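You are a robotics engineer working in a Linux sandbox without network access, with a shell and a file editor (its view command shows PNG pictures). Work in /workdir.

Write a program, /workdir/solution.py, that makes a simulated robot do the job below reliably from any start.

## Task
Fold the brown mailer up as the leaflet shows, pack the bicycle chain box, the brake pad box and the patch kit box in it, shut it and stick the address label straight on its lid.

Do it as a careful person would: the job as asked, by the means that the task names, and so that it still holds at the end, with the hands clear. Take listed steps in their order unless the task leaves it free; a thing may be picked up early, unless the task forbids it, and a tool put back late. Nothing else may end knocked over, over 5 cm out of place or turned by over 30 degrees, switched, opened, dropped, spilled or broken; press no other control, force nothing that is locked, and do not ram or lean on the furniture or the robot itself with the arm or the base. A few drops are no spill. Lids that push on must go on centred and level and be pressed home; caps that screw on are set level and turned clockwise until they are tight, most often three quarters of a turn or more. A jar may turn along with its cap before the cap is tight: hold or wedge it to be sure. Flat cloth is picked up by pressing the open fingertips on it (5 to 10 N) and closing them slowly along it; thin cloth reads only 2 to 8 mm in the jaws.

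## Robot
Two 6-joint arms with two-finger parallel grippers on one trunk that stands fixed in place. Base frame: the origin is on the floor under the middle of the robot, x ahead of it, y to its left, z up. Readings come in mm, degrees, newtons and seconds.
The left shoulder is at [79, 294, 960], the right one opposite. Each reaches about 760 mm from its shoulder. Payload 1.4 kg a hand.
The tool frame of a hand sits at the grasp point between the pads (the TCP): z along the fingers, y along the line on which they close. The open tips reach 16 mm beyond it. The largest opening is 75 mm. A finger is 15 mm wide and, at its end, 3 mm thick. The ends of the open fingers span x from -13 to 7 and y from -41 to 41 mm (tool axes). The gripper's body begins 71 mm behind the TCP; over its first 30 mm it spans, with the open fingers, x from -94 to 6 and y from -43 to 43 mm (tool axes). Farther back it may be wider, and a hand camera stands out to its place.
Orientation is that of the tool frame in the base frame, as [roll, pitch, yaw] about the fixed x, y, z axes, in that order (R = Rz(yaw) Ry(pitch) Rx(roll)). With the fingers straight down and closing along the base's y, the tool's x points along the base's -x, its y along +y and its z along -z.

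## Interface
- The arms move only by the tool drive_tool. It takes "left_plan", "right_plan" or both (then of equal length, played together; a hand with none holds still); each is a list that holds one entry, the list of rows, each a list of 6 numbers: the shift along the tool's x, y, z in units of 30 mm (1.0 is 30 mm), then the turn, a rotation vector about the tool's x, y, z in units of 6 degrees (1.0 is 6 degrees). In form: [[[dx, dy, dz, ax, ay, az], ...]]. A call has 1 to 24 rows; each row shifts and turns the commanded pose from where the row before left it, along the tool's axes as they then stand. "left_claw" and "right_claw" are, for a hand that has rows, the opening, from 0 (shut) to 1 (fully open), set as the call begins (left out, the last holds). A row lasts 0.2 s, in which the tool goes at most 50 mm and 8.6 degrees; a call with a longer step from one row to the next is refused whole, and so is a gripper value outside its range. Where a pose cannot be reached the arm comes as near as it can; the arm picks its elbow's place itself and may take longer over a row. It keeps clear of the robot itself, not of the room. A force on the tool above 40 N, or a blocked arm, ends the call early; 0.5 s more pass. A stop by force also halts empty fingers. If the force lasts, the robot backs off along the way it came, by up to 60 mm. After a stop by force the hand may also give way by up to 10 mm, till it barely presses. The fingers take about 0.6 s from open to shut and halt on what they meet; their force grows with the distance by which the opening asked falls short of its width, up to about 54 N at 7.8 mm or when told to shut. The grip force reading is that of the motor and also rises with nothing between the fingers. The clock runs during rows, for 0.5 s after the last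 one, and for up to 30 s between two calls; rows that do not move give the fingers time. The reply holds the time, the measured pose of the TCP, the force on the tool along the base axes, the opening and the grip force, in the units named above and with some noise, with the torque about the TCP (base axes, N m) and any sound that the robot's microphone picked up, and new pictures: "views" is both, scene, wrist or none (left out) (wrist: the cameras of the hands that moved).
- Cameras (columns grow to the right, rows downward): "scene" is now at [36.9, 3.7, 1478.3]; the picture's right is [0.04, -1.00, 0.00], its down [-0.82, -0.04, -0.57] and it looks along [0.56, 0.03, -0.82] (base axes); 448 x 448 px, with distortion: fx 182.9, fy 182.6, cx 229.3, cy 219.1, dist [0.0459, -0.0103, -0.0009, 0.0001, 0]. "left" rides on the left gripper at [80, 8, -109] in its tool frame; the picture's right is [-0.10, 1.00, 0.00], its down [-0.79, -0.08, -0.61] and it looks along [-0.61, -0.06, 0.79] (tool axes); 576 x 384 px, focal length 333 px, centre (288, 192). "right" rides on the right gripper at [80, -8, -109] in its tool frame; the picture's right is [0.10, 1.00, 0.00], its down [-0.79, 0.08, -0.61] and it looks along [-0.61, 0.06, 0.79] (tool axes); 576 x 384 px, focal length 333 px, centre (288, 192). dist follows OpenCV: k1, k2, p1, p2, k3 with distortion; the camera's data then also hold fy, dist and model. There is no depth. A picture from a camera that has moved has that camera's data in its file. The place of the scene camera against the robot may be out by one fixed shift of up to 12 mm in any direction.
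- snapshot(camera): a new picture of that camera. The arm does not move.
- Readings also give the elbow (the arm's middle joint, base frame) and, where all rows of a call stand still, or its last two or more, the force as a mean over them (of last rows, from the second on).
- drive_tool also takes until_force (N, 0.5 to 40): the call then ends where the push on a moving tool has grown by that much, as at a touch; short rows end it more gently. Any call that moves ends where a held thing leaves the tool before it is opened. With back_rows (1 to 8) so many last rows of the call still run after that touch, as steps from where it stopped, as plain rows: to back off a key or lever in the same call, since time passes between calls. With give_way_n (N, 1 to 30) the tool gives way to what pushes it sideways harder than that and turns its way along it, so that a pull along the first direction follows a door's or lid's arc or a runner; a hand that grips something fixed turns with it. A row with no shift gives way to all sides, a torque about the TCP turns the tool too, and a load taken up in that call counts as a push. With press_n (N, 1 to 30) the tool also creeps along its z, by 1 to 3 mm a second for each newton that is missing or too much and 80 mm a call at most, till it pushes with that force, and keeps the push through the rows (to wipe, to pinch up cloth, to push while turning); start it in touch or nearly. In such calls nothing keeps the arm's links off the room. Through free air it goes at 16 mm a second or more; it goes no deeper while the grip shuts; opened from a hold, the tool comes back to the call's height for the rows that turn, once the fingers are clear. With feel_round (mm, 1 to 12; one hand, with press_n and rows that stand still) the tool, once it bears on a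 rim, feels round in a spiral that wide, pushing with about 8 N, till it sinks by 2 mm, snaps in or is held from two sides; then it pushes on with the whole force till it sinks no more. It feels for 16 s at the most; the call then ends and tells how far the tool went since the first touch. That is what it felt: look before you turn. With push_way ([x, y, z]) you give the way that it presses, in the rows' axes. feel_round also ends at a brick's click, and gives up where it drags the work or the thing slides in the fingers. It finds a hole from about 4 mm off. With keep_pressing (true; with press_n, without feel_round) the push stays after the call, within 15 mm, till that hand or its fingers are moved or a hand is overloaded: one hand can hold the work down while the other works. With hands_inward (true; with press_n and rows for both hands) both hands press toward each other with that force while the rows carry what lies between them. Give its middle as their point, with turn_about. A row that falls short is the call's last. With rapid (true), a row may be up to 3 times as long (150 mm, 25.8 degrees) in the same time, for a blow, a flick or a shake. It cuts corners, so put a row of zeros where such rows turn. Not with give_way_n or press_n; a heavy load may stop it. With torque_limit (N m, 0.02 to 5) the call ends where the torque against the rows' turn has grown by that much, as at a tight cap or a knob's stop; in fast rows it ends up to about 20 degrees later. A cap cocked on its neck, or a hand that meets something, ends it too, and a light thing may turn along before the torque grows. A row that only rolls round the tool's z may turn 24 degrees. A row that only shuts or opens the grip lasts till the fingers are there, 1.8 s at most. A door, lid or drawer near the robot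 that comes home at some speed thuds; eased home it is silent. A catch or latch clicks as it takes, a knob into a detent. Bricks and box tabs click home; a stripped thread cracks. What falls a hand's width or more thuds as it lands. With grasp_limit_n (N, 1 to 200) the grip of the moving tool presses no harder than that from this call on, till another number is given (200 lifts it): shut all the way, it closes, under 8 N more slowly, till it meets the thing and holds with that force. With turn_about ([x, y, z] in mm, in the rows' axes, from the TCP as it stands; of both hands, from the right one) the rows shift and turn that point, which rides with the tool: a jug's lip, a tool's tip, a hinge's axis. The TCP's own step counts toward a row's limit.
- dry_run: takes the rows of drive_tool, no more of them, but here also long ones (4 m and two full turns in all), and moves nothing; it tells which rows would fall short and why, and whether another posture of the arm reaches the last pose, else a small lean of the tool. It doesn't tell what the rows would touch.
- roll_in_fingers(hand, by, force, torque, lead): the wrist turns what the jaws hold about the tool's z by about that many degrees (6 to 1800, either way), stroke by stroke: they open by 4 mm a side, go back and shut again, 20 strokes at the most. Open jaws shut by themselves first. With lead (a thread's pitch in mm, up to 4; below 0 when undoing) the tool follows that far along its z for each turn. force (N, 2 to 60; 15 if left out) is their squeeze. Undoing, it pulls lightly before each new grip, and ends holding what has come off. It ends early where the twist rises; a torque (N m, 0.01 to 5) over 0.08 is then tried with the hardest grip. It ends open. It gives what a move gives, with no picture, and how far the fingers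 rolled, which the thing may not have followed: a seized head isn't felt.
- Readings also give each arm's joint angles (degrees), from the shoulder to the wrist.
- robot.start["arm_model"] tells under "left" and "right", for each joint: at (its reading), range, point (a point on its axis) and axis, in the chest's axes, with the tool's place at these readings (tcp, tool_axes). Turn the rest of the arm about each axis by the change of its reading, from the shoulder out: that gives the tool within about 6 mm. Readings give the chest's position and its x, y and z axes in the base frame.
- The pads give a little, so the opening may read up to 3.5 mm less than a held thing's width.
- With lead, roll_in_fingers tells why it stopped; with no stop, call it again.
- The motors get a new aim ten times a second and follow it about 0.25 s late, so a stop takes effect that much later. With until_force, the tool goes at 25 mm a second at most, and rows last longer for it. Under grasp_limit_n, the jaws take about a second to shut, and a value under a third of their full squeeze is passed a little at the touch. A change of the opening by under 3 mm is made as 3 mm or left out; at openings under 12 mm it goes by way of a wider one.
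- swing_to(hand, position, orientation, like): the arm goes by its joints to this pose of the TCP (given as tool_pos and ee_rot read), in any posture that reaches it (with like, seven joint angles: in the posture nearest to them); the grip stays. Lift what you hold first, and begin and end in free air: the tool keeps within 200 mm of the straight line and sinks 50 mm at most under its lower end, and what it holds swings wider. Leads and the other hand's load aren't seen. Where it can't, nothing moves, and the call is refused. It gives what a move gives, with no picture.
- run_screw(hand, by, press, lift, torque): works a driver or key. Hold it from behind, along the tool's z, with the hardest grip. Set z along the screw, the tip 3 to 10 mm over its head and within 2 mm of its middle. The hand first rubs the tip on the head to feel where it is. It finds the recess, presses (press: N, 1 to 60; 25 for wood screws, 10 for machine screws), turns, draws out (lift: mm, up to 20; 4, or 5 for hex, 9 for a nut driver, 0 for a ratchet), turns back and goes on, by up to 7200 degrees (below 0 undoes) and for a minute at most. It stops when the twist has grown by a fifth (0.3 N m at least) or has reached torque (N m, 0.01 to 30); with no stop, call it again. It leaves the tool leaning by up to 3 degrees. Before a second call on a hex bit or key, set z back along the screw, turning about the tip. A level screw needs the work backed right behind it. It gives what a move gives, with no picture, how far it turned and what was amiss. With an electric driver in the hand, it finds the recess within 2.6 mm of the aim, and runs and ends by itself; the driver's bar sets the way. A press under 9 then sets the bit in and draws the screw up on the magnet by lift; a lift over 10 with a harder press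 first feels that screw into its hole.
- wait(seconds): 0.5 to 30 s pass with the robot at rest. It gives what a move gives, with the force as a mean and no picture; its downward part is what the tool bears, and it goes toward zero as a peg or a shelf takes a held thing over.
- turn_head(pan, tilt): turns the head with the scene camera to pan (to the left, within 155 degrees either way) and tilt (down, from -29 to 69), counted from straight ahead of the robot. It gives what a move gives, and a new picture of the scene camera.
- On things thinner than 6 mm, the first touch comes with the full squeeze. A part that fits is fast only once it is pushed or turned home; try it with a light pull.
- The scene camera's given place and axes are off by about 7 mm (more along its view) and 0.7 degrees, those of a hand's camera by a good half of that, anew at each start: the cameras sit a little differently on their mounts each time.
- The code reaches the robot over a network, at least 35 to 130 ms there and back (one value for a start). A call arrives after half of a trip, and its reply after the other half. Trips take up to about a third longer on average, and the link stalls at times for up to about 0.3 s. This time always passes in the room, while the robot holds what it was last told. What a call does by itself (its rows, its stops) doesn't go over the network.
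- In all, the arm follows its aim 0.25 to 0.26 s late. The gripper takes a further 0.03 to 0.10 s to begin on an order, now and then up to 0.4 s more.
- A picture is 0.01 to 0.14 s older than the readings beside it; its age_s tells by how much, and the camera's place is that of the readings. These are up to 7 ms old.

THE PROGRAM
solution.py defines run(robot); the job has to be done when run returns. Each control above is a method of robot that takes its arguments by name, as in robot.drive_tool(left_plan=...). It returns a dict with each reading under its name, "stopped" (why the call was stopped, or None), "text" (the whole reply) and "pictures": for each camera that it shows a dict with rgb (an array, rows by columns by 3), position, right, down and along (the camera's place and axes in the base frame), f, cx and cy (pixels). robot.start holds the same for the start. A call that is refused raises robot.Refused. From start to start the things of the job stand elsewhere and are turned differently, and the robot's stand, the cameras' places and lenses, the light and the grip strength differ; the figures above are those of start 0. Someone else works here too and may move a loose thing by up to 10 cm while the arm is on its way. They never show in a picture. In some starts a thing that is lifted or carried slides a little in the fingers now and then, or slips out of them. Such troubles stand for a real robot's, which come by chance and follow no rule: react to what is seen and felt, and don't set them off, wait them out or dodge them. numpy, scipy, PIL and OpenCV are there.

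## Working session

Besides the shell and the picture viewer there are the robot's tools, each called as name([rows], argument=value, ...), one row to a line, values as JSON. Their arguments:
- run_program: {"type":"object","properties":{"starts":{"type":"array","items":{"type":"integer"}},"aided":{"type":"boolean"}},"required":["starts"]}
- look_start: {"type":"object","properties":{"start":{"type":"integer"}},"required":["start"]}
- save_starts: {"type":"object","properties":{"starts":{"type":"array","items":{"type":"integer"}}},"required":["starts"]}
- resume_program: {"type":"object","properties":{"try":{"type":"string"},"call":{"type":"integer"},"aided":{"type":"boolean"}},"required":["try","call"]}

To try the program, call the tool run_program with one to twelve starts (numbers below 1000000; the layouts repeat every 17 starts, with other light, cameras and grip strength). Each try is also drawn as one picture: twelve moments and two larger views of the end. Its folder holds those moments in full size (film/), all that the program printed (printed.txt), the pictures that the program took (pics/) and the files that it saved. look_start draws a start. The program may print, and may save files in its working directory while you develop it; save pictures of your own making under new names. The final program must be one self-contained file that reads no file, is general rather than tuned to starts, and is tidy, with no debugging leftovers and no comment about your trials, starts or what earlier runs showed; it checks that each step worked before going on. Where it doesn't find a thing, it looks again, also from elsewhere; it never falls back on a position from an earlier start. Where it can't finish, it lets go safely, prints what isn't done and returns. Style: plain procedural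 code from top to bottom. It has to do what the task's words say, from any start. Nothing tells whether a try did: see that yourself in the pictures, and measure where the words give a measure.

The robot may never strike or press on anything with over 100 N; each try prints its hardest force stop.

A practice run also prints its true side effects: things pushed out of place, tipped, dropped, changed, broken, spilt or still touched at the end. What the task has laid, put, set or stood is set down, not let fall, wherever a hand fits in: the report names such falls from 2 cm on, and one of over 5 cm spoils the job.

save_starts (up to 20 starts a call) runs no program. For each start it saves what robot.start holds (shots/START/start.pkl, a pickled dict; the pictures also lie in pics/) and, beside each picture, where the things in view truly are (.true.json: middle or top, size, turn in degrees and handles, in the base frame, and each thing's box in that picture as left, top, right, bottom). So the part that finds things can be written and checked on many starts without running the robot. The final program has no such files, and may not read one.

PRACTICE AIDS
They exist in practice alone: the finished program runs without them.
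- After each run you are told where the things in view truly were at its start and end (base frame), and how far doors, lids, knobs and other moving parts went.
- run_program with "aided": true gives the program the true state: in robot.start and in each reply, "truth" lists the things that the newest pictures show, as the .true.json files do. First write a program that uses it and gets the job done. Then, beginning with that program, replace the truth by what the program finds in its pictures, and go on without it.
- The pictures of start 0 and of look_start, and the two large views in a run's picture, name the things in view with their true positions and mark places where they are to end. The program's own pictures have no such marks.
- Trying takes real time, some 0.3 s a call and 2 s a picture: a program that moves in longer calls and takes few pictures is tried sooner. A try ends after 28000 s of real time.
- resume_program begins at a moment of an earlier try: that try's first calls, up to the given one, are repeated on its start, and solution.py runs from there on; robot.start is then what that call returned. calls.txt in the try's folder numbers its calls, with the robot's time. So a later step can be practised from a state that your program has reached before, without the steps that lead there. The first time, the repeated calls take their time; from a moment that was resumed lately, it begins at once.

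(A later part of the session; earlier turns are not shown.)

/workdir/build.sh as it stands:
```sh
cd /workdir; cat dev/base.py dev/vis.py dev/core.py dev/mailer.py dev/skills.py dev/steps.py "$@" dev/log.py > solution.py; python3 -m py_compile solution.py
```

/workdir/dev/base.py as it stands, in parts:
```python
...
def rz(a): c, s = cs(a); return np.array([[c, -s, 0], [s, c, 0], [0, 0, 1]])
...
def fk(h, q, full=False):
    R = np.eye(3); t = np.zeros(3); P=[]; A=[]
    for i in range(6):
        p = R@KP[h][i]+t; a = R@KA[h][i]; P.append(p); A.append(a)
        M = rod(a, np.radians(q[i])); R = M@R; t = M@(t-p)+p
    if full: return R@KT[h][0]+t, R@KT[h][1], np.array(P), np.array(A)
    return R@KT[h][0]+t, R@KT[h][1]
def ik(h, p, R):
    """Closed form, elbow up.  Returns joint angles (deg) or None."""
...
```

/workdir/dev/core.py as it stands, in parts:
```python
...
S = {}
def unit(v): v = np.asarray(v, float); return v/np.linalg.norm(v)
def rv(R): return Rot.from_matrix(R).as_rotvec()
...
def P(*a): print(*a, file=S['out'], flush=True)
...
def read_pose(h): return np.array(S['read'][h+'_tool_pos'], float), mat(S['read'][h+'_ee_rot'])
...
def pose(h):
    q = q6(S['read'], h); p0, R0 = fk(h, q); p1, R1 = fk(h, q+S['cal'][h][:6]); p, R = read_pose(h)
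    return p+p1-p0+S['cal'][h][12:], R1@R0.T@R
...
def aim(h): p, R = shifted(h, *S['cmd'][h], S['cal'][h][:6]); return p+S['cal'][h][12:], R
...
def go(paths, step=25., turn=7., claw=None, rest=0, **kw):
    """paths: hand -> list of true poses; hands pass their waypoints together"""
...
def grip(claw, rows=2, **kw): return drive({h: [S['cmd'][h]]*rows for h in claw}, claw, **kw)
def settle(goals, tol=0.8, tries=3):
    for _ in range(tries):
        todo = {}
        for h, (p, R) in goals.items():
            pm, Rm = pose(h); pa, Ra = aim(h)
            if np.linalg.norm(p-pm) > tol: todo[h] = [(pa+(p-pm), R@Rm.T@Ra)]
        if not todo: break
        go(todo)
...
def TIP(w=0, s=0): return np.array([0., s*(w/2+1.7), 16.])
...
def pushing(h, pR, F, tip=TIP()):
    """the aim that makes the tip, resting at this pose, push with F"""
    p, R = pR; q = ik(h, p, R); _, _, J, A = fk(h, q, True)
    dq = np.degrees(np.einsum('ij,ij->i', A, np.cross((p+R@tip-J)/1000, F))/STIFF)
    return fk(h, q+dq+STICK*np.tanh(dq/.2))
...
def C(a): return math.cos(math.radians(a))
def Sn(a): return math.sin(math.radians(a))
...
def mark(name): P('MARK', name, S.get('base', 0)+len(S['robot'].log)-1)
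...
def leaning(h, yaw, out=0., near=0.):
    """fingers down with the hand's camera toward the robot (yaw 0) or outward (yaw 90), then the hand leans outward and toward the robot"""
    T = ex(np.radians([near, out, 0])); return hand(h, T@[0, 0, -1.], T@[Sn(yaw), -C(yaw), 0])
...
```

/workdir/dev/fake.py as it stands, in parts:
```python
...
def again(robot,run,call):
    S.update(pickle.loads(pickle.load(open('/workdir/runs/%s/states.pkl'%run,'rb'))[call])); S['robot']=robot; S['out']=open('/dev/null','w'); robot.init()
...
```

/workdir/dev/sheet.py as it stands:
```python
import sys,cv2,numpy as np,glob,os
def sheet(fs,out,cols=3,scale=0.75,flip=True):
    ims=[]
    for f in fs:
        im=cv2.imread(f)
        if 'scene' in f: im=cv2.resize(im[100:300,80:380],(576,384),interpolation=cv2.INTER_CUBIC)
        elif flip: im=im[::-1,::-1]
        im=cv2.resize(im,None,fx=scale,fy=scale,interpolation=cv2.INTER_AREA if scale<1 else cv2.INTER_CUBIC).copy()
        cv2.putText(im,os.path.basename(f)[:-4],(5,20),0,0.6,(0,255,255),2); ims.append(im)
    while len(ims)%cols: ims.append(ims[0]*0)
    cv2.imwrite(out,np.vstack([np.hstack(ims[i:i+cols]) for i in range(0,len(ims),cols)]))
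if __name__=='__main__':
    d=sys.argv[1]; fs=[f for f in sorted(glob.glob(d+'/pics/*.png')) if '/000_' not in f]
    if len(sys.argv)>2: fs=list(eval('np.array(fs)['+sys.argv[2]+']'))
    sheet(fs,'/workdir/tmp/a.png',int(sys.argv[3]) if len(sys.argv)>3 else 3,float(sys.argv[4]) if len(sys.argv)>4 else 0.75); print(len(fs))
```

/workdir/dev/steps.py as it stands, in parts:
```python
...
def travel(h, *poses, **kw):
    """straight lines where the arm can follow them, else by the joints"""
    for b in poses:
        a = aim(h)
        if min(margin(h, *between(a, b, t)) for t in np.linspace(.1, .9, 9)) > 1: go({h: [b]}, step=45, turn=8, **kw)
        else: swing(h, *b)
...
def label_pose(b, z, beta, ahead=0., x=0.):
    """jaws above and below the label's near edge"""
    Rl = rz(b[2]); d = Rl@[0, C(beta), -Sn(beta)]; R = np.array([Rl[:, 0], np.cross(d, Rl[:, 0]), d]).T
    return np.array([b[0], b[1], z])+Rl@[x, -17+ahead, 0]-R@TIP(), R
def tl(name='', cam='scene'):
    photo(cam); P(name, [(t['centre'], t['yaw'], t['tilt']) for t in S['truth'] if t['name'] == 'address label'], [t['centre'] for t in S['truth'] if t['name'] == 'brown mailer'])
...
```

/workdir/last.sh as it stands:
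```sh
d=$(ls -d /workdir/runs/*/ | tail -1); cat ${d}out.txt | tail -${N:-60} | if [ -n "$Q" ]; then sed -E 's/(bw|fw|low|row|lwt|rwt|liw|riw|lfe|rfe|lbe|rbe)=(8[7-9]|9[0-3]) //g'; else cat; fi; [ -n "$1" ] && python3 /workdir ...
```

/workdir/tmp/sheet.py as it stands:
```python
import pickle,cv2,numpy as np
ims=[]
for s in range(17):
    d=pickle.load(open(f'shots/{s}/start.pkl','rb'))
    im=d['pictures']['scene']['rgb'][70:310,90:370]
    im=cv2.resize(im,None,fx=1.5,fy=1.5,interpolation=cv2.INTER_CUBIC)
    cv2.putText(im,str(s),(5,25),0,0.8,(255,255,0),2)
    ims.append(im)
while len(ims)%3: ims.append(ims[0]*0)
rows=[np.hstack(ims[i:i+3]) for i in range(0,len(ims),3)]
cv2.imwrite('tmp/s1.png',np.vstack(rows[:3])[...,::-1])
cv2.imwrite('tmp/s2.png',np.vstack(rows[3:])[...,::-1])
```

View /workdir/tmp/a.png

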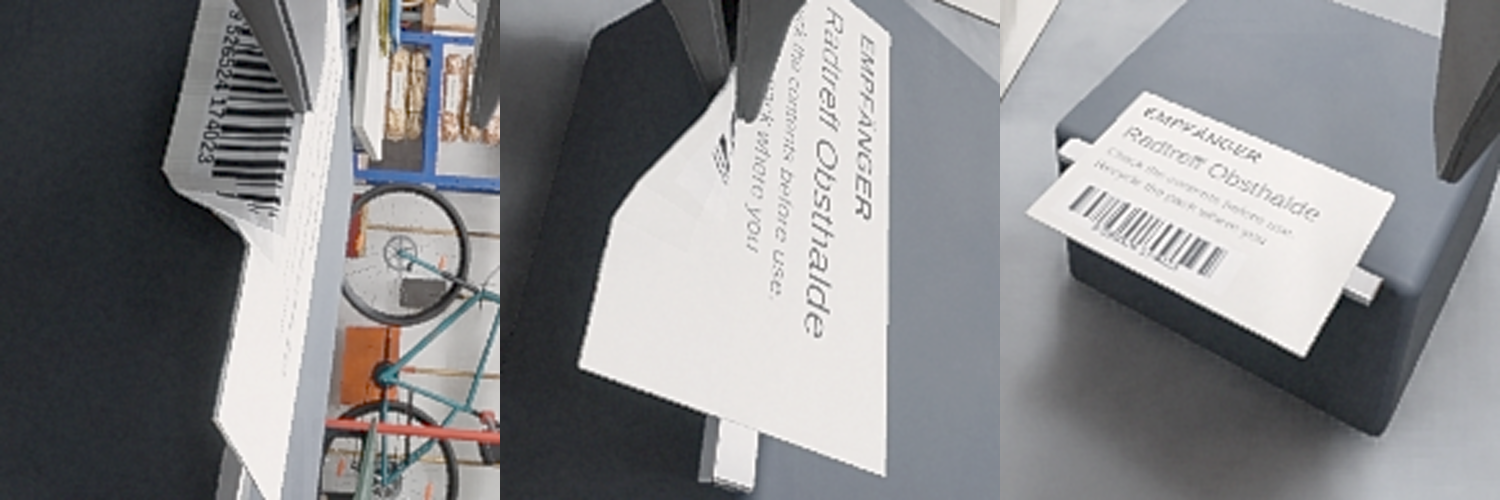

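```bash
cd /workdir && cat > dev/e43.py <<'E'
def main(robot):
    again(robot,'029_start12',28); b=np.array([615,-127,-114.])+S['gauge']; h='right'; Rl=rz(b[2]); R=label_pose(b,826,25)[1]
    at_ = lambda ahead, dz=0: label_pose(b, 824+dz, 25, ahead)
    travel(h, at_(-50, 70)); go({h: [at_(-35)]}, claw={h: 40}); settle({h: at_(-35)}); tl('pre', h); e = aim(h)[0]-pose(h)[0]
    go({h: [(at_(3)[0]+e, at_(0)[1])]}, step=10, rest=1); settle({h: at_(3)},.5); tl('in', h); mark('in'); grip({h: 0}, 6, grasp_limit_n=200); tl('shut %.1f' % S['read'][h+'_width'], h)
    tipw=lambda: pose(h)[0]+pose(h)[1]@TIP()
    t0=tipw(); mark('shut')
    for th,f in ((0,2),(0,4),(0,7),(-30,4),(-30,8),(20,3),(60,2),(90,2),(90,4),(90,6),(90,8)):
        d=Rl@[0,-C(th),Sn(th)]
        r=go({h:[pushing(h,(tipw()-R@TIP(),R),f*d)]},step=5,turn=4,rest=3); tl('peel %d %d %s %s'%(th,f,Rl.T@-np.array(S['read'][h+'_wrist_force']),Rl.T@(tipw()-t0)),h)
        if np.linalg.norm(tipw()-t0)>40: break
    P([t['centre'] for t in S['truth'] if 'feeder' in t['name']])
E
python3 dev/fake.py dev/e43.py; sh build.sh dev/e43.py
```

```text
calls 8
```

resume_program(try="029_start12", call=28, aided=true)

```text
start 12: the program ran to its end; ended at 66 s after 34 calls; force stops 0; side effects: post label is still touched; picture: runs/073_start12/film.png
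truly, at the start (base frame, mm): brown mailer middle [404.0, 88.0, 751.0], turned -74.0 degrees; bicycle chain box middle [394.0, 456.0, 760.0], turned -21.0 degrees; brown mailer inside top [408.0, 89.0, 753.0], turned -74.0 degrees; brake pad box middle [646.0, 288.0, 759.0], turned -110.0 degrees; patch kit box middle [405.0, -228.0, 760.0], turned 27.0 degrees; address label middle [615.0, -127.0, 826.0], turned -114.0 degrees; brown mailer left wall top middle [363.0, 229.0, 751.0], turned to -0.0 degrees (shut 90.0, open 0.0); brown mailer left inner wall middle [355.0, 258.0, 751.0], turned to -0.0 degrees (shut 90.0, open 0.0); brown mailer left outer wall middle [372.0, 199.0, 751.0], turned to -0.0 degrees (shut 90.0, open 0.0); brown mailer left front ear middle [302.0, 169.0, 751.0], turned to -0.0 degrees (shut 90.0, open 0.0); brown mailer right front ear middle [361.0, -35.0, 751.0], turned to -0.0 degrees (shut 90.0, open 0.0); brown mailer left back ear middle [447.0, 211.0, 751.0], turned to 0.0 degrees (shut 90.0, open 0.0); brown mailer front wall middle [331.0, 67.0, 751.0], turned to 0.0 degrees (shut 90.0, open 0.0); brown mailer right outer wall middle [436.0, -24.0, 751.0], turned to -0.0 degrees (shut 90.0, open 0.0); brown mailer right wall top middle [445.0, -53.0, 751.0], turned to -0.0 degrees (shut 90.0, open 0.0); brown mailer right inner wall middle [453.0, -82.0, 751.0], turned to -0.0 degrees (shut 90.0, open 0.0)
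truly, at the end (base frame, mm): brown mailer middle [404.0, 88.0, 751.0], turned -74.0 degrees; bicycle chain box middle [394.0, 456.0, 760.0], turned -21.0 degrees; brown mailer inside top [408.0, 89.0, 753.0], turned -74.0 degrees; brake pad box middle [646.0, 288.0, 759.0], turned -110.0 degrees; patch kit box middle [405.0, -228.0, 760.0], turned 27.0 degrees; address label middle [615.0, -128.0, 830.0], turned -114.0 degrees; label feeder middle [663.0, -149.0, 787.0], turned -114.0 degrees; brown mailer right inner wall middle [453.0, -82.0, 751.0], turned to -0.0 degrees (shut 90.0, open 0.0); brown mailer right back ear middle [505.0, 7.0, 751.0], turned to 0.0 degrees (shut 90.0, open 0.0); brown mailer right lid wing middle [577.0, 37.0, 751.0], turned to 0.0 degrees (shut 90.0, open 0.0); brown mailer right wall top middle [445.0, -53.0, 751.0], turned to -0.0 degrees (shut 90.0, open 0.0); brown mailer right outer wall middle [436.0, -24.0, 751.0], turned to -0.0 degrees (shut 90.0, open 0.0); brown mailer left inner wall middle [355.0, 258.0, 751.0], turned to -0.0 degrees (shut 90.0, open 0.0); brown mailer right front ear middle [361.0, -35.0, 751.0], turned to -0.0 degrees (shut 90.0, open 0.0); brown mailer left front ear middle [302.0, 169.0, 751.0], turned to -0.0 degrees (shut 90.0, open 0.0); brown mailer lid middle [549.0, 130.0, 751.0], turned to -0.0 degrees (shut 90.0, open 0.0)
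truly, parts that move: brown mailer left wall top turns from 90 (shut) to 0 (open) degrees: -0 at the start, -0 to -0 on the way, -0 at the end; brown mailer left inner wall turns from 90 (shut) to 0 (open) degrees: -0 at the start, -0 to -0 on the way, -0 at the end; brown mailer left outer wall turns from 90 (shut) to 0 (open) degrees: -0 at the start, -0 to -0 on the way, -0 at the end; brown mailer left front ear turns from 90 (shut) to 0 (open) degrees: -0 at the start, -0 to -0 on the way, -0 at the end; brown mailer right front ear turns from 90 (shut) to 0 (open) degrees: -0 at the start, -0 to -0 on the way, -0 at the end; brown mailer left back ear turns from 90 (shut) to 0 (open) degrees: 0 at the start, 0 to 0 on the way, 0 at the end; brown mailer front wall turns from 90 (shut) to 0 (open) degrees: 0 at the start, 0 to 0 on the way, 0 at the end; brown mailer right outer wall turns from 90 (shut) to 0 (open) degrees: -0 at the start, -0 to -0 on the way, -0 at the end
```

```bash
cd /workdir && Q=1 N=70 sh last.sh '1:13' 4 0.55 | cut -c1-120
```

```text
pre [([615.0, -127.0, 826.0], -114.0, 0)] [[404.0, 88.0, 751.0]]
in [([615.0, -127.0, 826.0], -114.0, 0)] [[404.0, 88.0, 751.0]]
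MARK in 38
shut 0.3 [([615.0, -128.0, 830.0], -114.0, 0)] [[404.0, 88.0, 751.0]]
MARK shut 40
peel 0 2 [ 3.9 -4.  -0.3] [-2.5 -2.5 -0. ] [([615.0, -128.0, 830.0], -114.0, 0)] [[404.0, 88.0, 751.0]]
peel 0 4 [ 0.1 -4.9  0.3] [-3.3 -3.3 -0.3] [([615.0, -128.0, 830.0], -114.0, 0)] [[404.0, 88.0, 751.0]]
peel 0 7 [-1.7 -6.  -0.9] [-3.9 -4.  -0.7] [([615.0, -128.0, 830.0], -114.0, 0)] [[404.0, 88.0, 751.0]]
peel -30 4 [-1.5 -3.2 -4.2] [-3.3 -3.5 -1.1] [([615.0, -128.0, 830.0], -114.0, 0)] [[404.0, 88.0, 751.0]]
peel -30 8 [-0.  -7.6 -3.2] [-4.7 -4.5 -2.5] [([615.0, -128.0, 830.0], -114.0, 0)] [[404.0, 88.0, 751.0]]
peel 20 3 [ 0.4 -4.5 -0.1] [-3.  -3.3  0.4] [([615.0, -128.0, 830.0], -114.0, 0)] [[404.0, 88.0, 751.0]]
peel 60 2 [-0.9 -0.5  1. ] [-2.  -2.4  1.5] [([615.0, -128.0, 830.0], -114.0, 0)] [[404.0, 88.0, 751.0]]
peel 90 2 [ 2.4 -1.5  1.7] [-1.3 -1.7  1.4] [([615.0, -128.0, 830.0], -114.0, 0)] [[404.0, 88.0, 751.0]]
peel 90 4 [ 2.5 -3.3  3.7] [-0.7 -1.1  2.2] [([615.0, -128.0, 830.0], -114.0, 0)] [[404.0, 88.0, 751.0]]
peel 90 6 [ 2.5 -1.6  5.2] [-0.3 -1.   2.8] [([615.0, -128.0, 830.0], -114.0, 0)] [[404.0, 88.0, 751.0]]
peel 90 8 [ 1.9 -1.2  8.1] [ 0.3 -0.4  3.5] [([615.0, -128.0, 830.0], -114.0, 0)] [[404.0, 88.0, 751.0]]
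[[663.0, -149.0, 787.0]]
12
```

View /workdir/tmp/a.png

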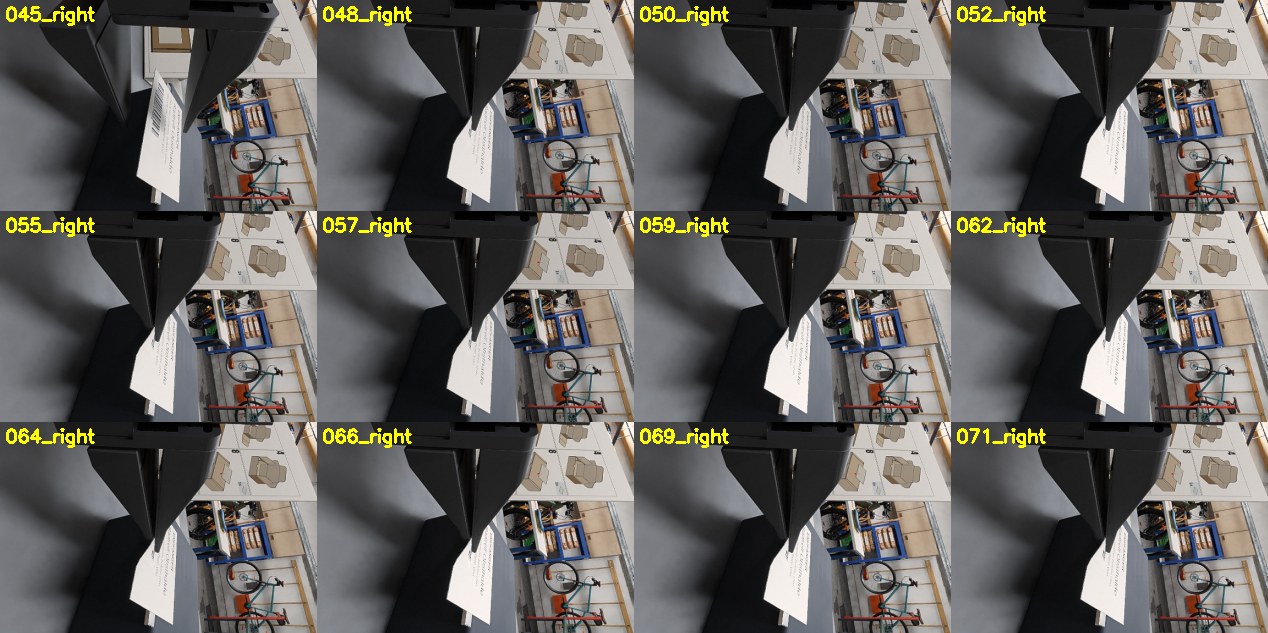

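```bash
cd /workdir && cat > dev/e43.py <<'E'
def main(robot):
    again(robot,'029_start12',28); b=np.array([615,-127,-114.])+S['gauge']; h='right'; Rl=rz(b[2]); R=label_pose(b,826,25)[1]
    at_ = lambda ahead, dz=0: label_pose(b, 824+dz, 25, ahead, 35)
    travel(h, at_(-50, 70)); go({h: [at_(-35)]}, claw={h: 40}); settle({h: at_(-35)}); e = aim(h)[0]-pose(h)[0]
    go({h: [(at_(3)[0]+e, at_(0)[1])]}, step=10, rest=1); settle({h: at_(3)},.5); tl('in', h); mark('in'); grip({h: 0}, 6, grasp_limit_n=200); tl('shut %.1f' % S['read'][h+'_width'], h)
    tipw=lambda: pose(h)[0]+pose(h)[1]@TIP()
    t0=tipw(); mark('shut')
    for d,f in (((0,0,1),2),((0,0,1),4),((0,0,1),6),((-.5,0,1),4),((-.5,0,1),7),((-.5,.5,1),4),((-.5,.5,1),7),((-1,0,1),7),((-1,0,1),9),((0,-1,1),9)):
        r=go({h:[pushing(h,(tipw()-R@TIP(),R),f*Rl@unit(d))]},step=5,turn=4,rest=3); tl('peel %s %d %s %s'%(d,f,Rl.T@-np.array(S['read'][h+'_wrist_force']),Rl.T@(tipw()-t0)),h)
        if np.linalg.norm(tipw()-t0)>90: break
    P([t['centre'] for t in S['truth'] if 'feeder' in t['name']])
E
python3 dev/fake.py dev/e43.py; sh build.sh dev/e43.py
```

```text
calls 8
```

resume_program(try="029_start12", call=28, aided=true)

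```text
start 12: the program ran to its end; ended at 66 s after 32 calls; force stops 0; side effects: post label is still touched; picture: runs/074_start12/film.png
truly, at the start (base frame, mm): brown mailer middle [404.0, 88.0, 751.0], turned -74.0 degrees; bicycle chain box middle [394.0, 456.0, 760.0], turned -21.0 degrees; brown mailer inside top [408.0, 89.0, 753.0], turned -74.0 degrees; brake pad box middle [646.0, 288.0, 759.0], turned -110.0 degrees; patch kit box middle [405.0, -228.0, 760.0], turned 27.0 degrees; address label middle [615.0, -127.0, 826.0], turned -114.0 degrees; brown mailer left wall top middle [363.0, 229.0, 751.0], turned to -0.0 degrees (shut 90.0, open 0.0); brown mailer left inner wall middle [355.0, 258.0, 751.0], turned to -0.0 degrees (shut 90.0, open 0.0); brown mailer left outer wall middle [372.0, 199.0, 751.0], turned to -0.0 degrees (shut 90.0, open 0.0); brown mailer left front ear middle [302.0, 169.0, 751.0], turned to -0.0 degrees (shut 90.0, open 0.0); brown mailer right front ear middle [361.0, -35.0, 751.0], turned to -0.0 degrees (shut 90.0, open 0.0); brown mailer left back ear middle [447.0, 211.0, 751.0], turned to 0.0 degrees (shut 90.0, open 0.0); brown mailer front wall middle [331.0, 67.0, 751.0], turned to 0.0 degrees (shut 90.0, open 0.0); brown mailer right outer wall middle [436.0, -24.0, 751.0], turned to -0.0 degrees (shut 90.0, open 0.0); brown mailer right wall top middle [445.0, -53.0, 751.0], turned to -0.0 degrees (shut 90.0, open 0.0); brown mailer right inner wall middle [453.0, -82.0, 751.0], turned to -0.0 degrees (shut 90.0, open 0.0)
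truly, at the end (base frame, mm): brown mailer middle [404.0, 88.0, 751.0], turned -74.0 degrees; bicycle chain box middle [394.0, 456.0, 760.0], turned -21.0 degrees; brown mailer inside top [408.0, 89.0, 753.0], turned -74.0 degrees; brake pad box middle [646.0, 288.0, 759.0], turned -110.0 degrees; patch kit box middle [405.0, -228.0, 760.0], turned 27.0 degrees; address label middle [610.0, -114.0, 835.0], turned -115.0 degrees; label feeder middle [663.0, -149.0, 787.0], turned -114.0 degrees; brown mailer right inner wall middle [453.0, -82.0, 751.0], turned to -0.0 degrees (shut 90.0, open 0.0); brown mailer right wall top middle [445.0, -53.0, 751.0], turned to -0.0 degrees (shut 90.0, open 0.0); brown mailer right back ear middle [505.0, 7.0, 751.0], turned to 0.0 degrees (shut 90.0, open 0.0); brown mailer right lid wing middle [577.0, 37.0, 751.0], turned to 0.0 degrees (shut 90.0, open 0.0); brown mailer right outer wall middle [436.0, -24.0, 751.0], turned to -0.0 degrees (shut 90.0, open 0.0); brown mailer right front ear middle [361.0, -35.0, 751.0], turned to -0.0 degrees (shut 90.0, open 0.0); brown mailer left inner wall middle [355.0, 258.0, 751.0], turned to -0.0 degrees (shut 90.0, open 0.0); brown mailer left front ear middle [302.0, 169.0, 751.0], turned to -0.0 degrees (shut 90.0, open 0.0); brown mailer left wall top middle [363.0, 229.0, 751.0], turned to -0.0 degrees (shut 90.0, open 0.0)
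truly, parts that move: brown mailer left wall top turns from 90 (shut) to 0 (open) degrees: -0 at the start, -0 to -0 on the way, -0 at the end; brown mailer left inner wall turns from 90 (shut) to 0 (open) degrees: -0 at the start, -0 to -0 on the way, -0 at the end; brown mailer left outer wall turns from 90 (shut) to 0 (open) degrees: -0 at the start, -0 to -0 on the way, -0 at the end; brown mailer left front ear turns from 90 (shut) to 0 (open) degrees: -0 at the start, -0 to -0 on the way, -0 at the end; brown mailer right front ear turns from 90 (shut) to 0 (open) degrees: -0 at the start, -0 to -0 on the way, -0 at the end; brown mailer left back ear turns from 90 (shut) to 0 (open) degrees: 0 at the start, 0 to 0 on the way, 0 at the end; brown mailer front wall turns from 90 (shut) to 0 (open) degrees: 0 at the start, 0 to 0 on the way, 0 at the end; brown mailer right outer wall turns from 90 (shut) to 0 (open) degrees: -0 at the start, -0 to -0 on the way, -0 at the end
```

```bash
cd /workdir && Q=1 N=70 sh last.sh '0:12' 4 0.55 | cut -c1-120
```

```text
in [([615.0, -127.0, 826.0], -114.0, 0)] [[404.0, 88.0, 751.0]]
MARK in 38
shut 0.3 [([616.0, -127.0, 830.0], -114.0, 0)] [[404.0, 88.0, 751.0]]
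MARK shut 40
peel (0, 0, 1) 2 [0.2 0.4 3.1] [-0.1 -0.2  1. ] [([616.0, -127.0, 830.0], -114.0, 0)] [[404.0, 88.0, 751.0]]
peel (0, 0, 1) 4 [ 1.3 -1.7  4.7] [0.  0.2 2. ] [([616.0, -127.0, 830.0], -114.0, 0)] [[404.0, 88.0, 751.0]]
peel (0, 0, 1) 6 [ 0.8 -0.6  6.5] [0.2 0.4 2.9] [([616.0, -127.0, 830.0], -114.0, 0)] [[404.0, 88.0, 751.0]]
peel (-0.5, 0, 1) 4 [0.7 0.1 4.8] [-2.3 -1.6  2.1] [([616.0, -127.0, 830.0], -114.0, 0)] [[404.0, 88.0, 751.0]]
peel (-0.5, 0, 1) 7 [-4.2  0.2  7.4] [-3.  -2.   3.3] [([616.0, -127.0, 830.0], -114.0, 0)] [[404.0, 88.0, 751.0]]
peel (-0.5, 0.5, 1) 4 [-2.   0.8  4.6] [-2.2 -1.5  2.5] [([616.0, -127.0, 830.0], -114.0, 0)] [[404.0, 88.0, 751.0]]
peel (-0.5, 0.5, 1) 7 [-2.7  3.2  5. ] [-2.3 -1.2  3.5] [([616.0, -127.0, 830.0], -114.0, 0)] [[404.0, 88.0, 751.0]]
peel (-1, 0, 1) 7 [-4.4 -0.4  5.7] [-3.8 -2.1  3.1] [([616.0, -127.0, 830.0], -114.0, 0)] [[404.0, 88.0, 751.0]]
peel (-1, 0, 1) 9 [-7.5  0.7  7. ] [-4.5 -2.5  4. ] [([616.0, -127.0, 830.0], -114.0, 0)] [[404.0, 88.0, 751.0]]
peel (0, -1, 1) 9 [ 0.5 -0.2  3.3] [-11.6 -12.3  11.8] [([610.0, -114.0, 835.0], -115.0, 12)] [[404.0, 88.0, 751.0]]
[[663.0, -149.0, 787.0]]
12
```

View /workdir/tmp/a.png

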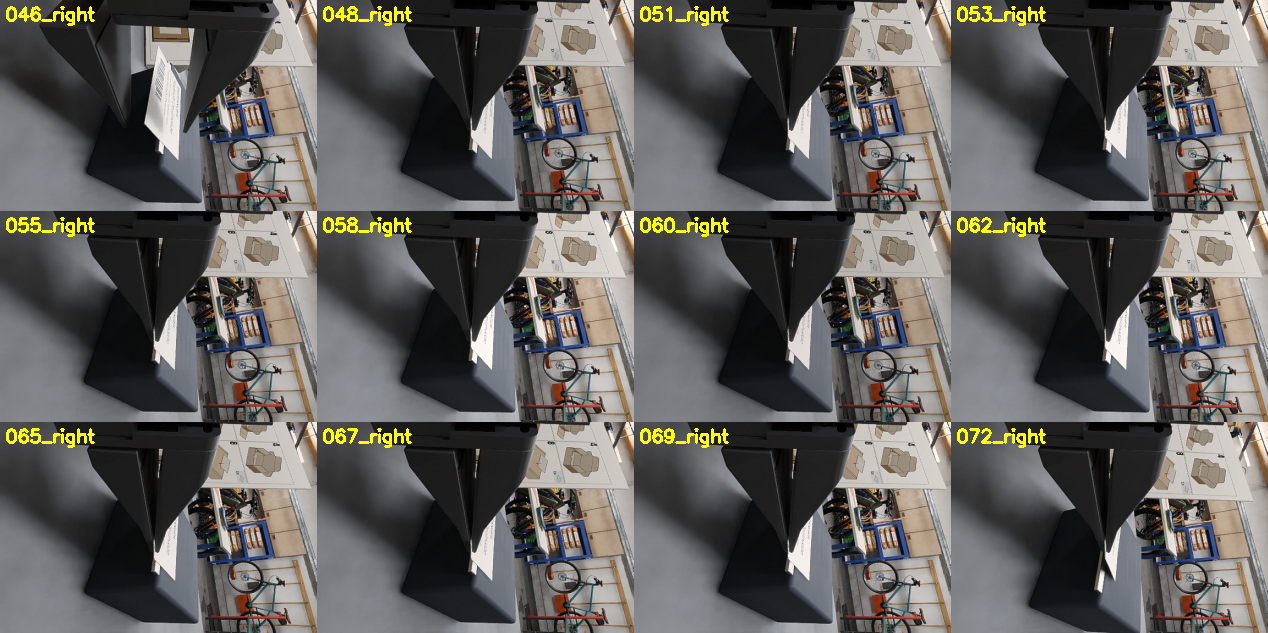

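```bash
cd /workdir; cat > dev/e43.py <<'E'
def main(robot):
    again(robot,'074_start12',40); b=np.array([615,-127,-114.])+S['gauge']; h='right'; Rl=rz(b[2]); R=label_pose(b,826,25)[1]
    tipw=lambda: pose(h)[0]+pose(h)[1]@TIP()
    t0=tipw()
    for d,f in (((0,-1,1),3),((0,-1,1),5),((0,-1,1),7),((0,-1,1),9),((0,-1,1),9),((0,-1,1),11),((0,-1,2),9),((0,0,1),7),((0,0,1),7),((0,-1,1),9)):
        r=go({h:[pushing(h,(tipw()-R@TIP(),R),f*Rl@unit(d))]},step=5,turn=4,rest=3); tl('peel %s %d %s %s'%(d,f,Rl.T@-np.array(S['read'][h+'_wrist_force']),Rl.T@(tipw()-t0)),h)
        if np.linalg.norm(tipw()-t0)>70: break
    P([t['centre'] for t in S['truth'] if 'feeder' in t['name']])
    if np.linalg.norm(tipw()-t0)>70:
        travel(h,label_pose((430,0,-90),880,25,0,35)); mark('held')
        for o,pt in (((90,40,0),(120,0,130)),((30,0,-10),(-60,40,230))):
            R=leaning('left',*o); travel('left',(np.array([430+pt[1],pt[0],750+pt[2]]),R)); grip({'left':75}); tl('side','left')
E
sh build.sh dev/e43.py
```

```text
(no output)
```

resume_program(try="074_start12", call=40, aided=true)

```text
start 12: the program ran to its end; ended at 62 s after 20 calls; force stops 0; side effects: post label is still touched; picture: runs/075_start12/film.png
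truly, at the start (base frame, mm): brown mailer middle [404.0, 88.0, 751.0], turned -74.0 degrees; bicycle chain box middle [394.0, 456.0, 760.0], turned -21.0 degrees; brown mailer inside top [408.0, 89.0, 753.0], turned -74.0 degrees; brake pad box middle [646.0, 288.0, 759.0], turned -110.0 degrees; patch kit box middle [405.0, -228.0, 760.0], turned 27.0 degrees; address label middle [615.0, -127.0, 826.0], turned -114.0 degrees; brown mailer left wall top middle [363.0, 229.0, 751.0], turned to -0.0 degrees (shut 90.0, open 0.0); brown mailer left inner wall middle [355.0, 258.0, 751.0], turned to -0.0 degrees (shut 90.0, open 0.0); brown mailer left outer wall middle [372.0, 199.0, 751.0], turned to -0.0 degrees (shut 90.0, open 0.0); brown mailer left front ear middle [302.0, 169.0, 751.0], turned to -0.0 degrees (shut 90.0, open 0.0); brown mailer right front ear middle [361.0, -35.0, 751.0], turned to -0.0 degrees (shut 90.0, open 0.0); brown mailer left back ear middle [447.0, 211.0, 751.0], turned to 0.0 degrees (shut 90.0, open 0.0); brown mailer front wall middle [331.0, 67.0, 751.0], turned to 0.0 degrees (shut 90.0, open 0.0); brown mailer right outer wall middle [436.0, -24.0, 751.0], turned to -0.0 degrees (shut 90.0, open 0.0); brown mailer right wall top middle [445.0, -53.0, 751.0], turned to -0.0 degrees (shut 90.0, open 0.0); brown mailer right inner wall middle [453.0, -82.0, 751.0], turned to -0.0 degrees (shut 90.0, open 0.0)
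truly, at the end (base frame, mm): brown mailer middle [404.0, 88.0, 751.0], turned -74.0 degrees; bicycle chain box middle [394.0, 456.0, 760.0], turned -21.0 degrees; brown mailer inside top [408.0, 89.0, 753.0], turned -74.0 degrees; brake pad box middle [646.0, 288.0, 759.0], turned -110.0 degrees; patch kit box middle [405.0, -228.0, 760.0], turned 27.0 degrees; address label middle [616.0, -127.0, 830.0], turned -114.0 degrees; label feeder middle [663.0, -149.0, 787.0], turned -114.0 degrees; brown mailer right inner wall middle [453.0, -82.0, 751.0], turned to -0.0 degrees (shut 90.0, open 0.0); brown mailer right wall top middle [445.0, -53.0, 751.0], turned to -0.0 degrees (shut 90.0, open 0.0); brown mailer right back ear middle [505.0, 7.0, 751.0], turned to 0.0 degrees (shut 90.0, open 0.0); brown mailer right lid wing middle [577.0, 37.0, 751.0], turned to 0.0 degrees (shut 90.0, open 0.0); brown mailer right outer wall middle [436.0, -24.0, 751.0], turned to -0.0 degrees (shut 90.0, open 0.0); brown mailer left inner wall middle [355.0, 258.0, 751.0], turned to -0.0 degrees (shut 90.0, open 0.0); brown mailer right front ear middle [361.0, -35.0, 751.0], turned to -0.0 degrees (shut 90.0, open 0.0); brown mailer left front ear middle [302.0, 169.0, 751.0], turned to -0.0 degrees (shut 90.0, open 0.0); brown mailer left wall top middle [363.0, 229.0, 751.0], turned to -0.0 degrees (shut 90.0, open 0.0)
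truly, parts that move: brown mailer left wall top turns from 90 (shut) to 0 (open) degrees: -0 at the start, -0 to -0 on the way, -0 at the end; brown mailer left inner wall turns from 90 (shut) to 0 (open) degrees: -0 at the start, -0 to -0 on the way, -0 at the end; brown mailer left outer wall turns from 90 (shut) to 0 (open) degrees: -0 at the start, -0 to -0 on the way, -0 at the end; brown mailer left front ear turns from 90 (shut) to 0 (open) degrees: -0 at the start, -0 to -0 on the way, -0 at the end; brown mailer right front ear turns from 90 (shut) to 0 (open) degrees: -0 at the start, -0 to -0 on the way, -0 at the end; brown mailer left back ear turns from 90 (shut) to 0 (open) degrees: 0 at the start, 0 to 0 on the way, 0 at the end; brown mailer front wall turns from 90 (shut) to 0 (open) degrees: 0 at the start, 0 to 0 on the way, 0 at the end; brown mailer right outer wall turns from 90 (shut) to 0 (open) degrees: -0 at the start, -0 to -0 on the way, -0 at the end
```

```bash
cd /workdir && Q=1 N=70 sh last.sh '0:12' 4 0.55 | cut -c1-120
```

```text
peel (0, -1, 1) 3 [ 1.2 -1.5  2.3] [-2.3 -1.9  0.9] [([616.0, -127.0, 830.0], -114.0, 0)] [[404.0, 88.0, 751.0]]
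peel (0, -1, 1) 5 [ 0.9 -3.8  4.4] [-2.8 -2.5  1.4] [([616.0, -127.0, 830.0], -114.0, 0)] [[404.0, 88.0, 751.0]]
peel (0, -1, 1) 7 [ 0.3 -5.3  4.9] [-2.9 -2.6  1.9] [([616.0, -127.0, 830.0], -114.0, 0)] [[404.0, 88.0, 751.0]]
peel (0, -1, 1) 9 [-0.6 -5.7  7.1] [-2.9 -2.9  2.4] [([616.0, -127.0, 830.0], -114.0, 0)] [[404.0, 88.0, 751.0]]
peel (0, -1, 1) 9 [ 0.4 -5.4  6.6] [-2.9 -2.9  2.4] [([616.0, -127.0, 830.0], -114.0, 0)] [[404.0, 88.0, 751.0]]
peel (0, -1, 1) 11 [ 1.6 -6.8  7.5] [-3.4 -3.3  3.2] [([616.0, -127.0, 830.0], -114.0, 0)] [[404.0, 88.0, 751.0]]
peel (0, -1, 2) 9 [ 1.1 -5.6  9.6] [-2.7 -2.6  3.5] [([616.0, -127.0, 830.0], -114.0, 0)] [[404.0, 88.0, 751.0]]
peel (0, 0, 1) 7 [ 0.6 -0.8  7.7] [-1.5 -1.5  3.6] [([616.0, -127.0, 830.0], -114.0, 0)] [[404.0, 88.0, 751.0]]
peel (0, 0, 1) 7 [ 1.  -0.7  7. ] [-0.8 -1.2  3.5] [([616.0, -127.0, 830.0], -114.0, 0)] [[404.0, 88.0, 751.0]]
peel (0, -1, 1) 9 [-0.2 -5.5  6.7] [-2.7 -3.1  2.8] [([616.0, -127.0, 830.0], -114.0, 0)] [[404.0, 88.0, 751.0]]
[[663.0, -149.0, 787.0]]
11
```

View /workdir/tmp/a.png

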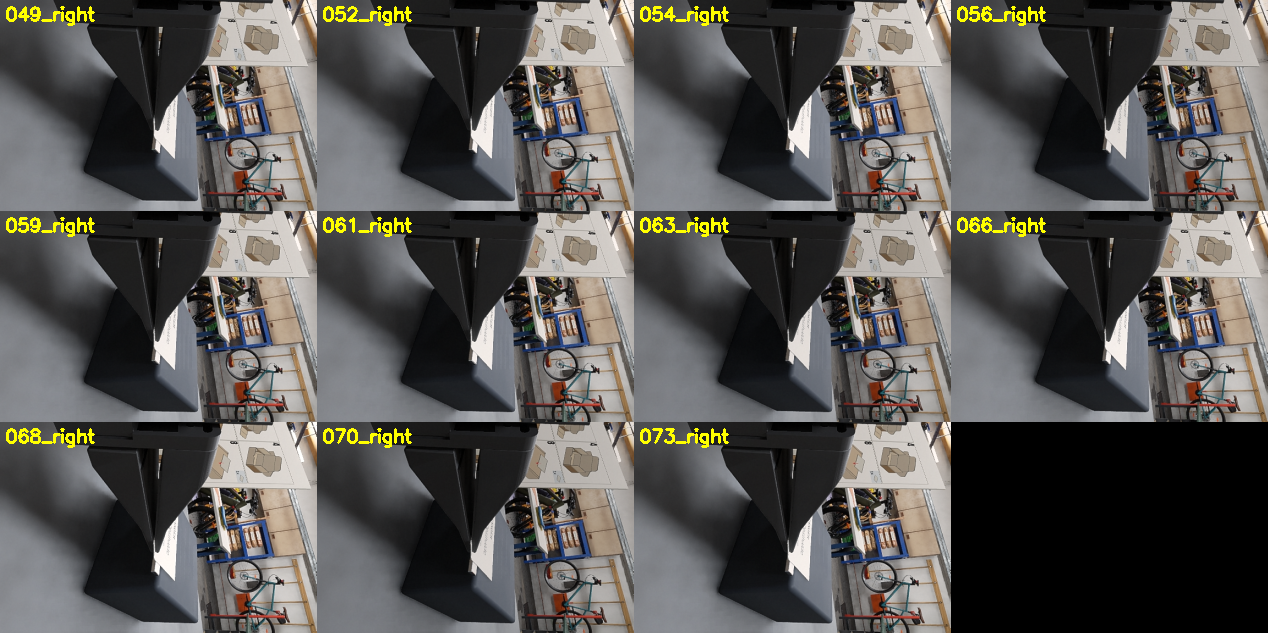

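```bash
cd /workdir && cat > tmp/f2.py <<'E'
exec(open('/workdir/dev/plan.py').read())
np.set_printoptions(precision=2)
Rl=rz(-114); h='right'
for run in ('073_start12','074_start12','075_start12','069_start12'):
  st=pickle.load(open(f'runs/{run}/states.pkl','rb')); print(run); R0=None
  for c in sorted(st):
    if c<40 or c%2 or 100<c<752 or c>760: continue
    S.update(pickle.loads(st[c])); qc=ik(h,*S['cmd'][h]); qa=ik(h,*read_pose(h)); p,R,J,A=fk(h,qa,True)
    if R0 is None: R0=R
    F=-np.array(S['read'][h+'_wrist_force']); T=-np.array(S['read'][h+'_ft_torque']); T=T-np.cross(R@[0,0,.016],F)
    print(c,'F',Rl.T@F,'T',Rl.T@T,'rot',Rl.T@np.degrees(rv(R@R0.T)).round(1))
E
python3 tmp/f2.py; python3 - <<'E'
import cv2,numpy as np
def c(f,y0,y1,x0,x1): 
    im=cv2.imread(f)[::-1,::-1][y0:y1,x0:x1]; im=(255*(im/255.)**.6).astype(np.uint8); return cv2.resize(im,(450,600),interpolation=cv2.INTER_CUBIC)
d='/workdir/runs/074_start12/pics/'
cv2.imwrite('/workdir/tmp/a.png',np.hstack([c(d+f,110,330,215,380) for f in ('048_right.png','069_right.png','072_right.png')]))
E
```

```text
073_start12
40 F [ 1.42 -0.24 -0.3 ] T [-0.02  0.07  0.14] rot [0. 0. 0.]
42 F [ 3.85 -3.98 -0.3 ] T [0.02 0.3  0.5 ] rot [-0.09 -0.04  0.4 ]
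44 F [ 0.09 -4.88  0.3 ] T [-0.    0.02  0.03] rot [-0.09 -0.04  0.4 ]
46 F [-1.7  -6.01 -0.9 ] T [-0.03 -0.19 -0.55] rot [-0.17  0.14  0.5 ]
48 F [-1.53 -3.2  -4.2 ] T [ 0.06 -0.02 -0.16] rot [-0.59 -0.15  0.4 ]
50 F [-0.03 -7.56 -3.2 ] T [-0.01  0.1  -0.02] rot [-0.58  0.07  0.7 ]
52 F [ 0.38 -4.54 -0.1 ] T [0.02 0.14 0.04] rot [-0.22  0.01  0.2 ]
54 F [-0.87 -0.5   1.  ] T [-0.01 -0.02 -0.03] rot [-0.18 -0.08  0.2 ]
56 F [ 2.44 -1.54  1.7 ] T [0.03 0.14 0.26] rot [-0.05 -0.13  0.1 ]
58 F [ 2.45 -3.29  3.7 ] T [0.09 0.23 0.54] rot [ 0.04 -0.09  0.  ]
60 F [ 2.48 -1.63  5.2 ] T [0.   0.16 0.42] rot [ 0.13 -0.05  0.  ]
62 F [ 1.87 -1.25  8.1 ] T [-0.05  0.14  0.23] rot [ 0.17 -0.14 -0.1 ]
074_start12
40 F [ 0.54  0.02 -0.7 ] T [-0.01  0.03  0.19] rot [0. 0. 0.]
42 F [0.15 0.4  3.1 ] T [-0.02  0.03  0.27] rot [0.14 0.17 0.  ]
44 F [ 1.31 -1.72  4.7 ] T [-0.03  0.05  0.09] rot [0.32 0.25 0.  ]
46 F [ 0.82 -0.62  6.5 ] T [-0.08  0.04  0.1 ] rot [0.18 0.08 0.  ]
48 F [0.72 0.1  4.8 ] T [-0.04  0.06  0.12] rot [-0.08  0.18  0.6 ]
50 F [-4.24  0.19  7.4 ] T [ 0.    0.02 -0.02] rot [-0.18 -0.08  0.6 ]
52 F [-2.02  0.85  4.6 ] T [-0.04  0.01 -0.13] rot [-0.38 -0.39  0.6 ]
54 F [-2.72  3.17  5.  ] T [ 0.04  0.03 -0.01] rot [-0.19 -0.3   0.6 ]
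56 F [-4.41 -0.43  5.7 ] T [-0.02  0.05 -0.01] rot [-0.42 -0.29  0.9 ]
58 F [-7.53  0.7   7.  ] T [-0.02  0.02 -0.07] rot [-0.38 -0.39  0.9 ]
60 F [ 0.53 -0.2   3.3 ] T [ 0.    0.06 -0.06] rot [ 1.18 -0.68  0.6 ]
075_start12
40 F [2.11 0.17 0.3 ] T [-0.05  0.09  0.28] rot [0. 0. 0.]
42 F [ 1.23 -1.53  2.3 ] T [-0.03  0.04  0.21] rot [0.05 0.13 0.2 ]
44 F [ 0.91 -3.76  4.4 ] T [-0.04  0.05  0.23] rot [0.05 0.13 0.3 ]
46 F [ 0.3  -5.34  4.9 ] T [-0.02  0.02  0.08] rot [0.09 0.04 0.3 ]
48 F [-0.62 -5.75  7.1 ] T [-0.04 -0.03 -0.03] rot [-0.01 -0.22  0.3 ]
50 F [ 0.34 -5.43  6.6 ] T [-0.03  0.   -0.02] rot [-0.01 -0.22  0.3 ]
52 F [ 1.62 -6.83  7.5 ] T [0.02 0.07 0.14] rot [-0.1  -0.26  0.3 ]
54 F [ 1.05 -5.55  9.6 ] T [-0.07  0.1   0.01] rot [-0.06 -0.36  0.3 ]
56 F [ 0.59 -0.83  7.7 ] T [-0.04  0.07  0.06] rot [-0.07 -0.58  0.2 ]
58 F [ 0.95 -0.67  7.  ] T [0.01 0.09 0.09] rot [-0.07 -0.58  0.1 ]
60 F [-0.2  -5.45  6.7 ] T [-0.03  0.02 -0.03] rot [-0.29 -0.57  0.5 ]
069_start12
752 F [-0.59  0.83 -0.4 ] T [-0.05  0.04 -0.05] rot [0. 0. 0.]
754 F [ 2.39 -5.61  1.7 ] T [-0.04  0.15 -0.18] rot [0.56 0.47 0.6 ]
756 F [ 3.44 -9.2   3.1 ] T [-0.03  0.18 -0.27] rot [-0.41  0.91  1.1 ]
758 F [  3.78 -11.45   4.9 ] T [-0.03  0.22 -0.3 ] rot [-1.81 -0.37  1.1 ]
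760 F [ 2.97 -6.67 10.5 ] T [-0.    0.12 -0.02] rot [-6.72 -3.1   1.7 ]
```

View /workdir/tmp/a.png

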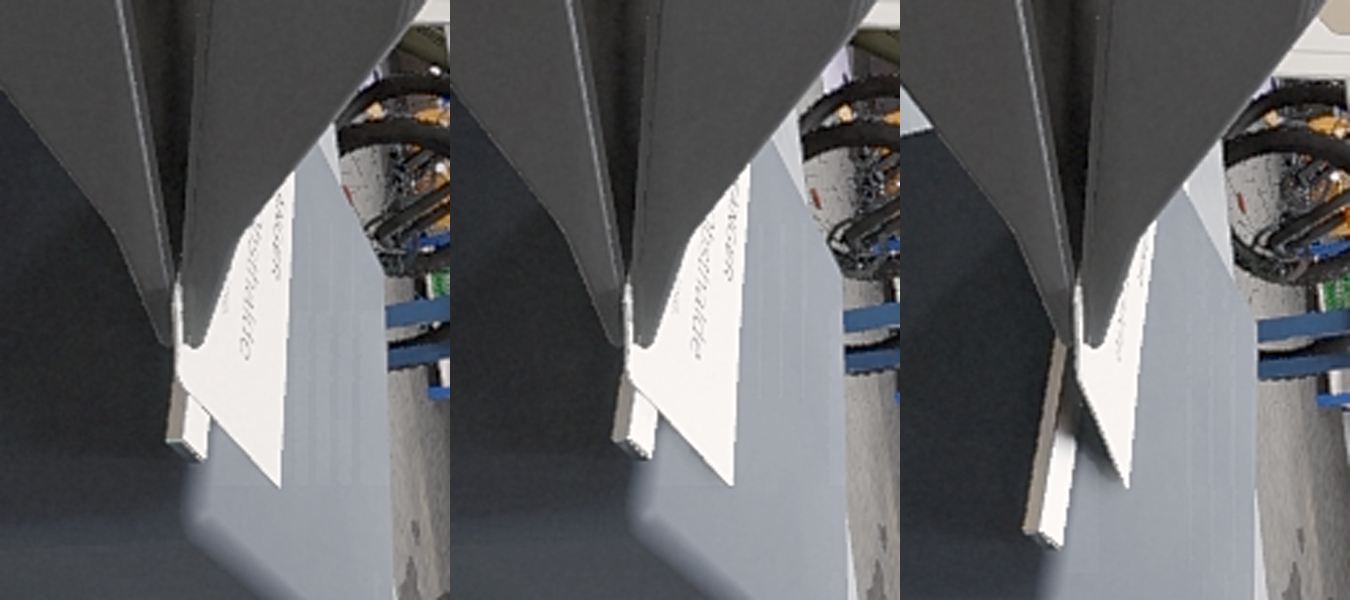

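```bash
cd /workdir && cat > dev/e43.py <<'E'
def main(robot):
    again(robot,'074_start12',40); b=np.array([615,-127,-114.])+S['gauge']; h='right'; Rl=rz(b[2]); R=label_pose(b,826,25)[1]
    tipw=lambda: pose(h)[0]+pose(h)[1]@TIP()
    t0=tipw()
    for f in (4,6,8,10,12):
      for d in ((-.65,-.76,.1),(-1,0,.1),(-1,0,1),(-.65,-.76,1),(1,0,1),(1,1,.2)):
        r=go({h:[pushing(h,(tipw()-R@TIP(),R),f*Rl@unit(d))]},step=5,turn=4,rest=3); P('peel %s %d %s %s'%(d,f,Rl.T@-np.array(S['read'][h+'_wrist_force']),Rl.T@(tipw()-t0)))
        if np.linalg.norm(tipw()-t0)>11: break
      else: continue
      break
    tl('',h); P([t['centre'] for t in S['truth'] if 'feeder' in t['name']])
    go({h:[(tipw()-R@TIP()+Rl@[0,-10,25],R)]},rest=2); tl('up %s'%(Rl.T@(tipw()-t0)),h)
    if (tipw()-t0)[2]>17:
        travel(h,label_pose((430,0,-90),880,25,0,35)); mark('held')
        for o,pt in (((90,40,0),(120,0,130)),((30,0,-10),(60,40,230))):
            R=leaning('left',*o); travel('left',(np.array([430+pt[1],pt[0],750+pt[2]]),R)); grip({'left':75}); tl('side','left')
E
sh build.sh dev/e43.py
```

```text
(no output)
```

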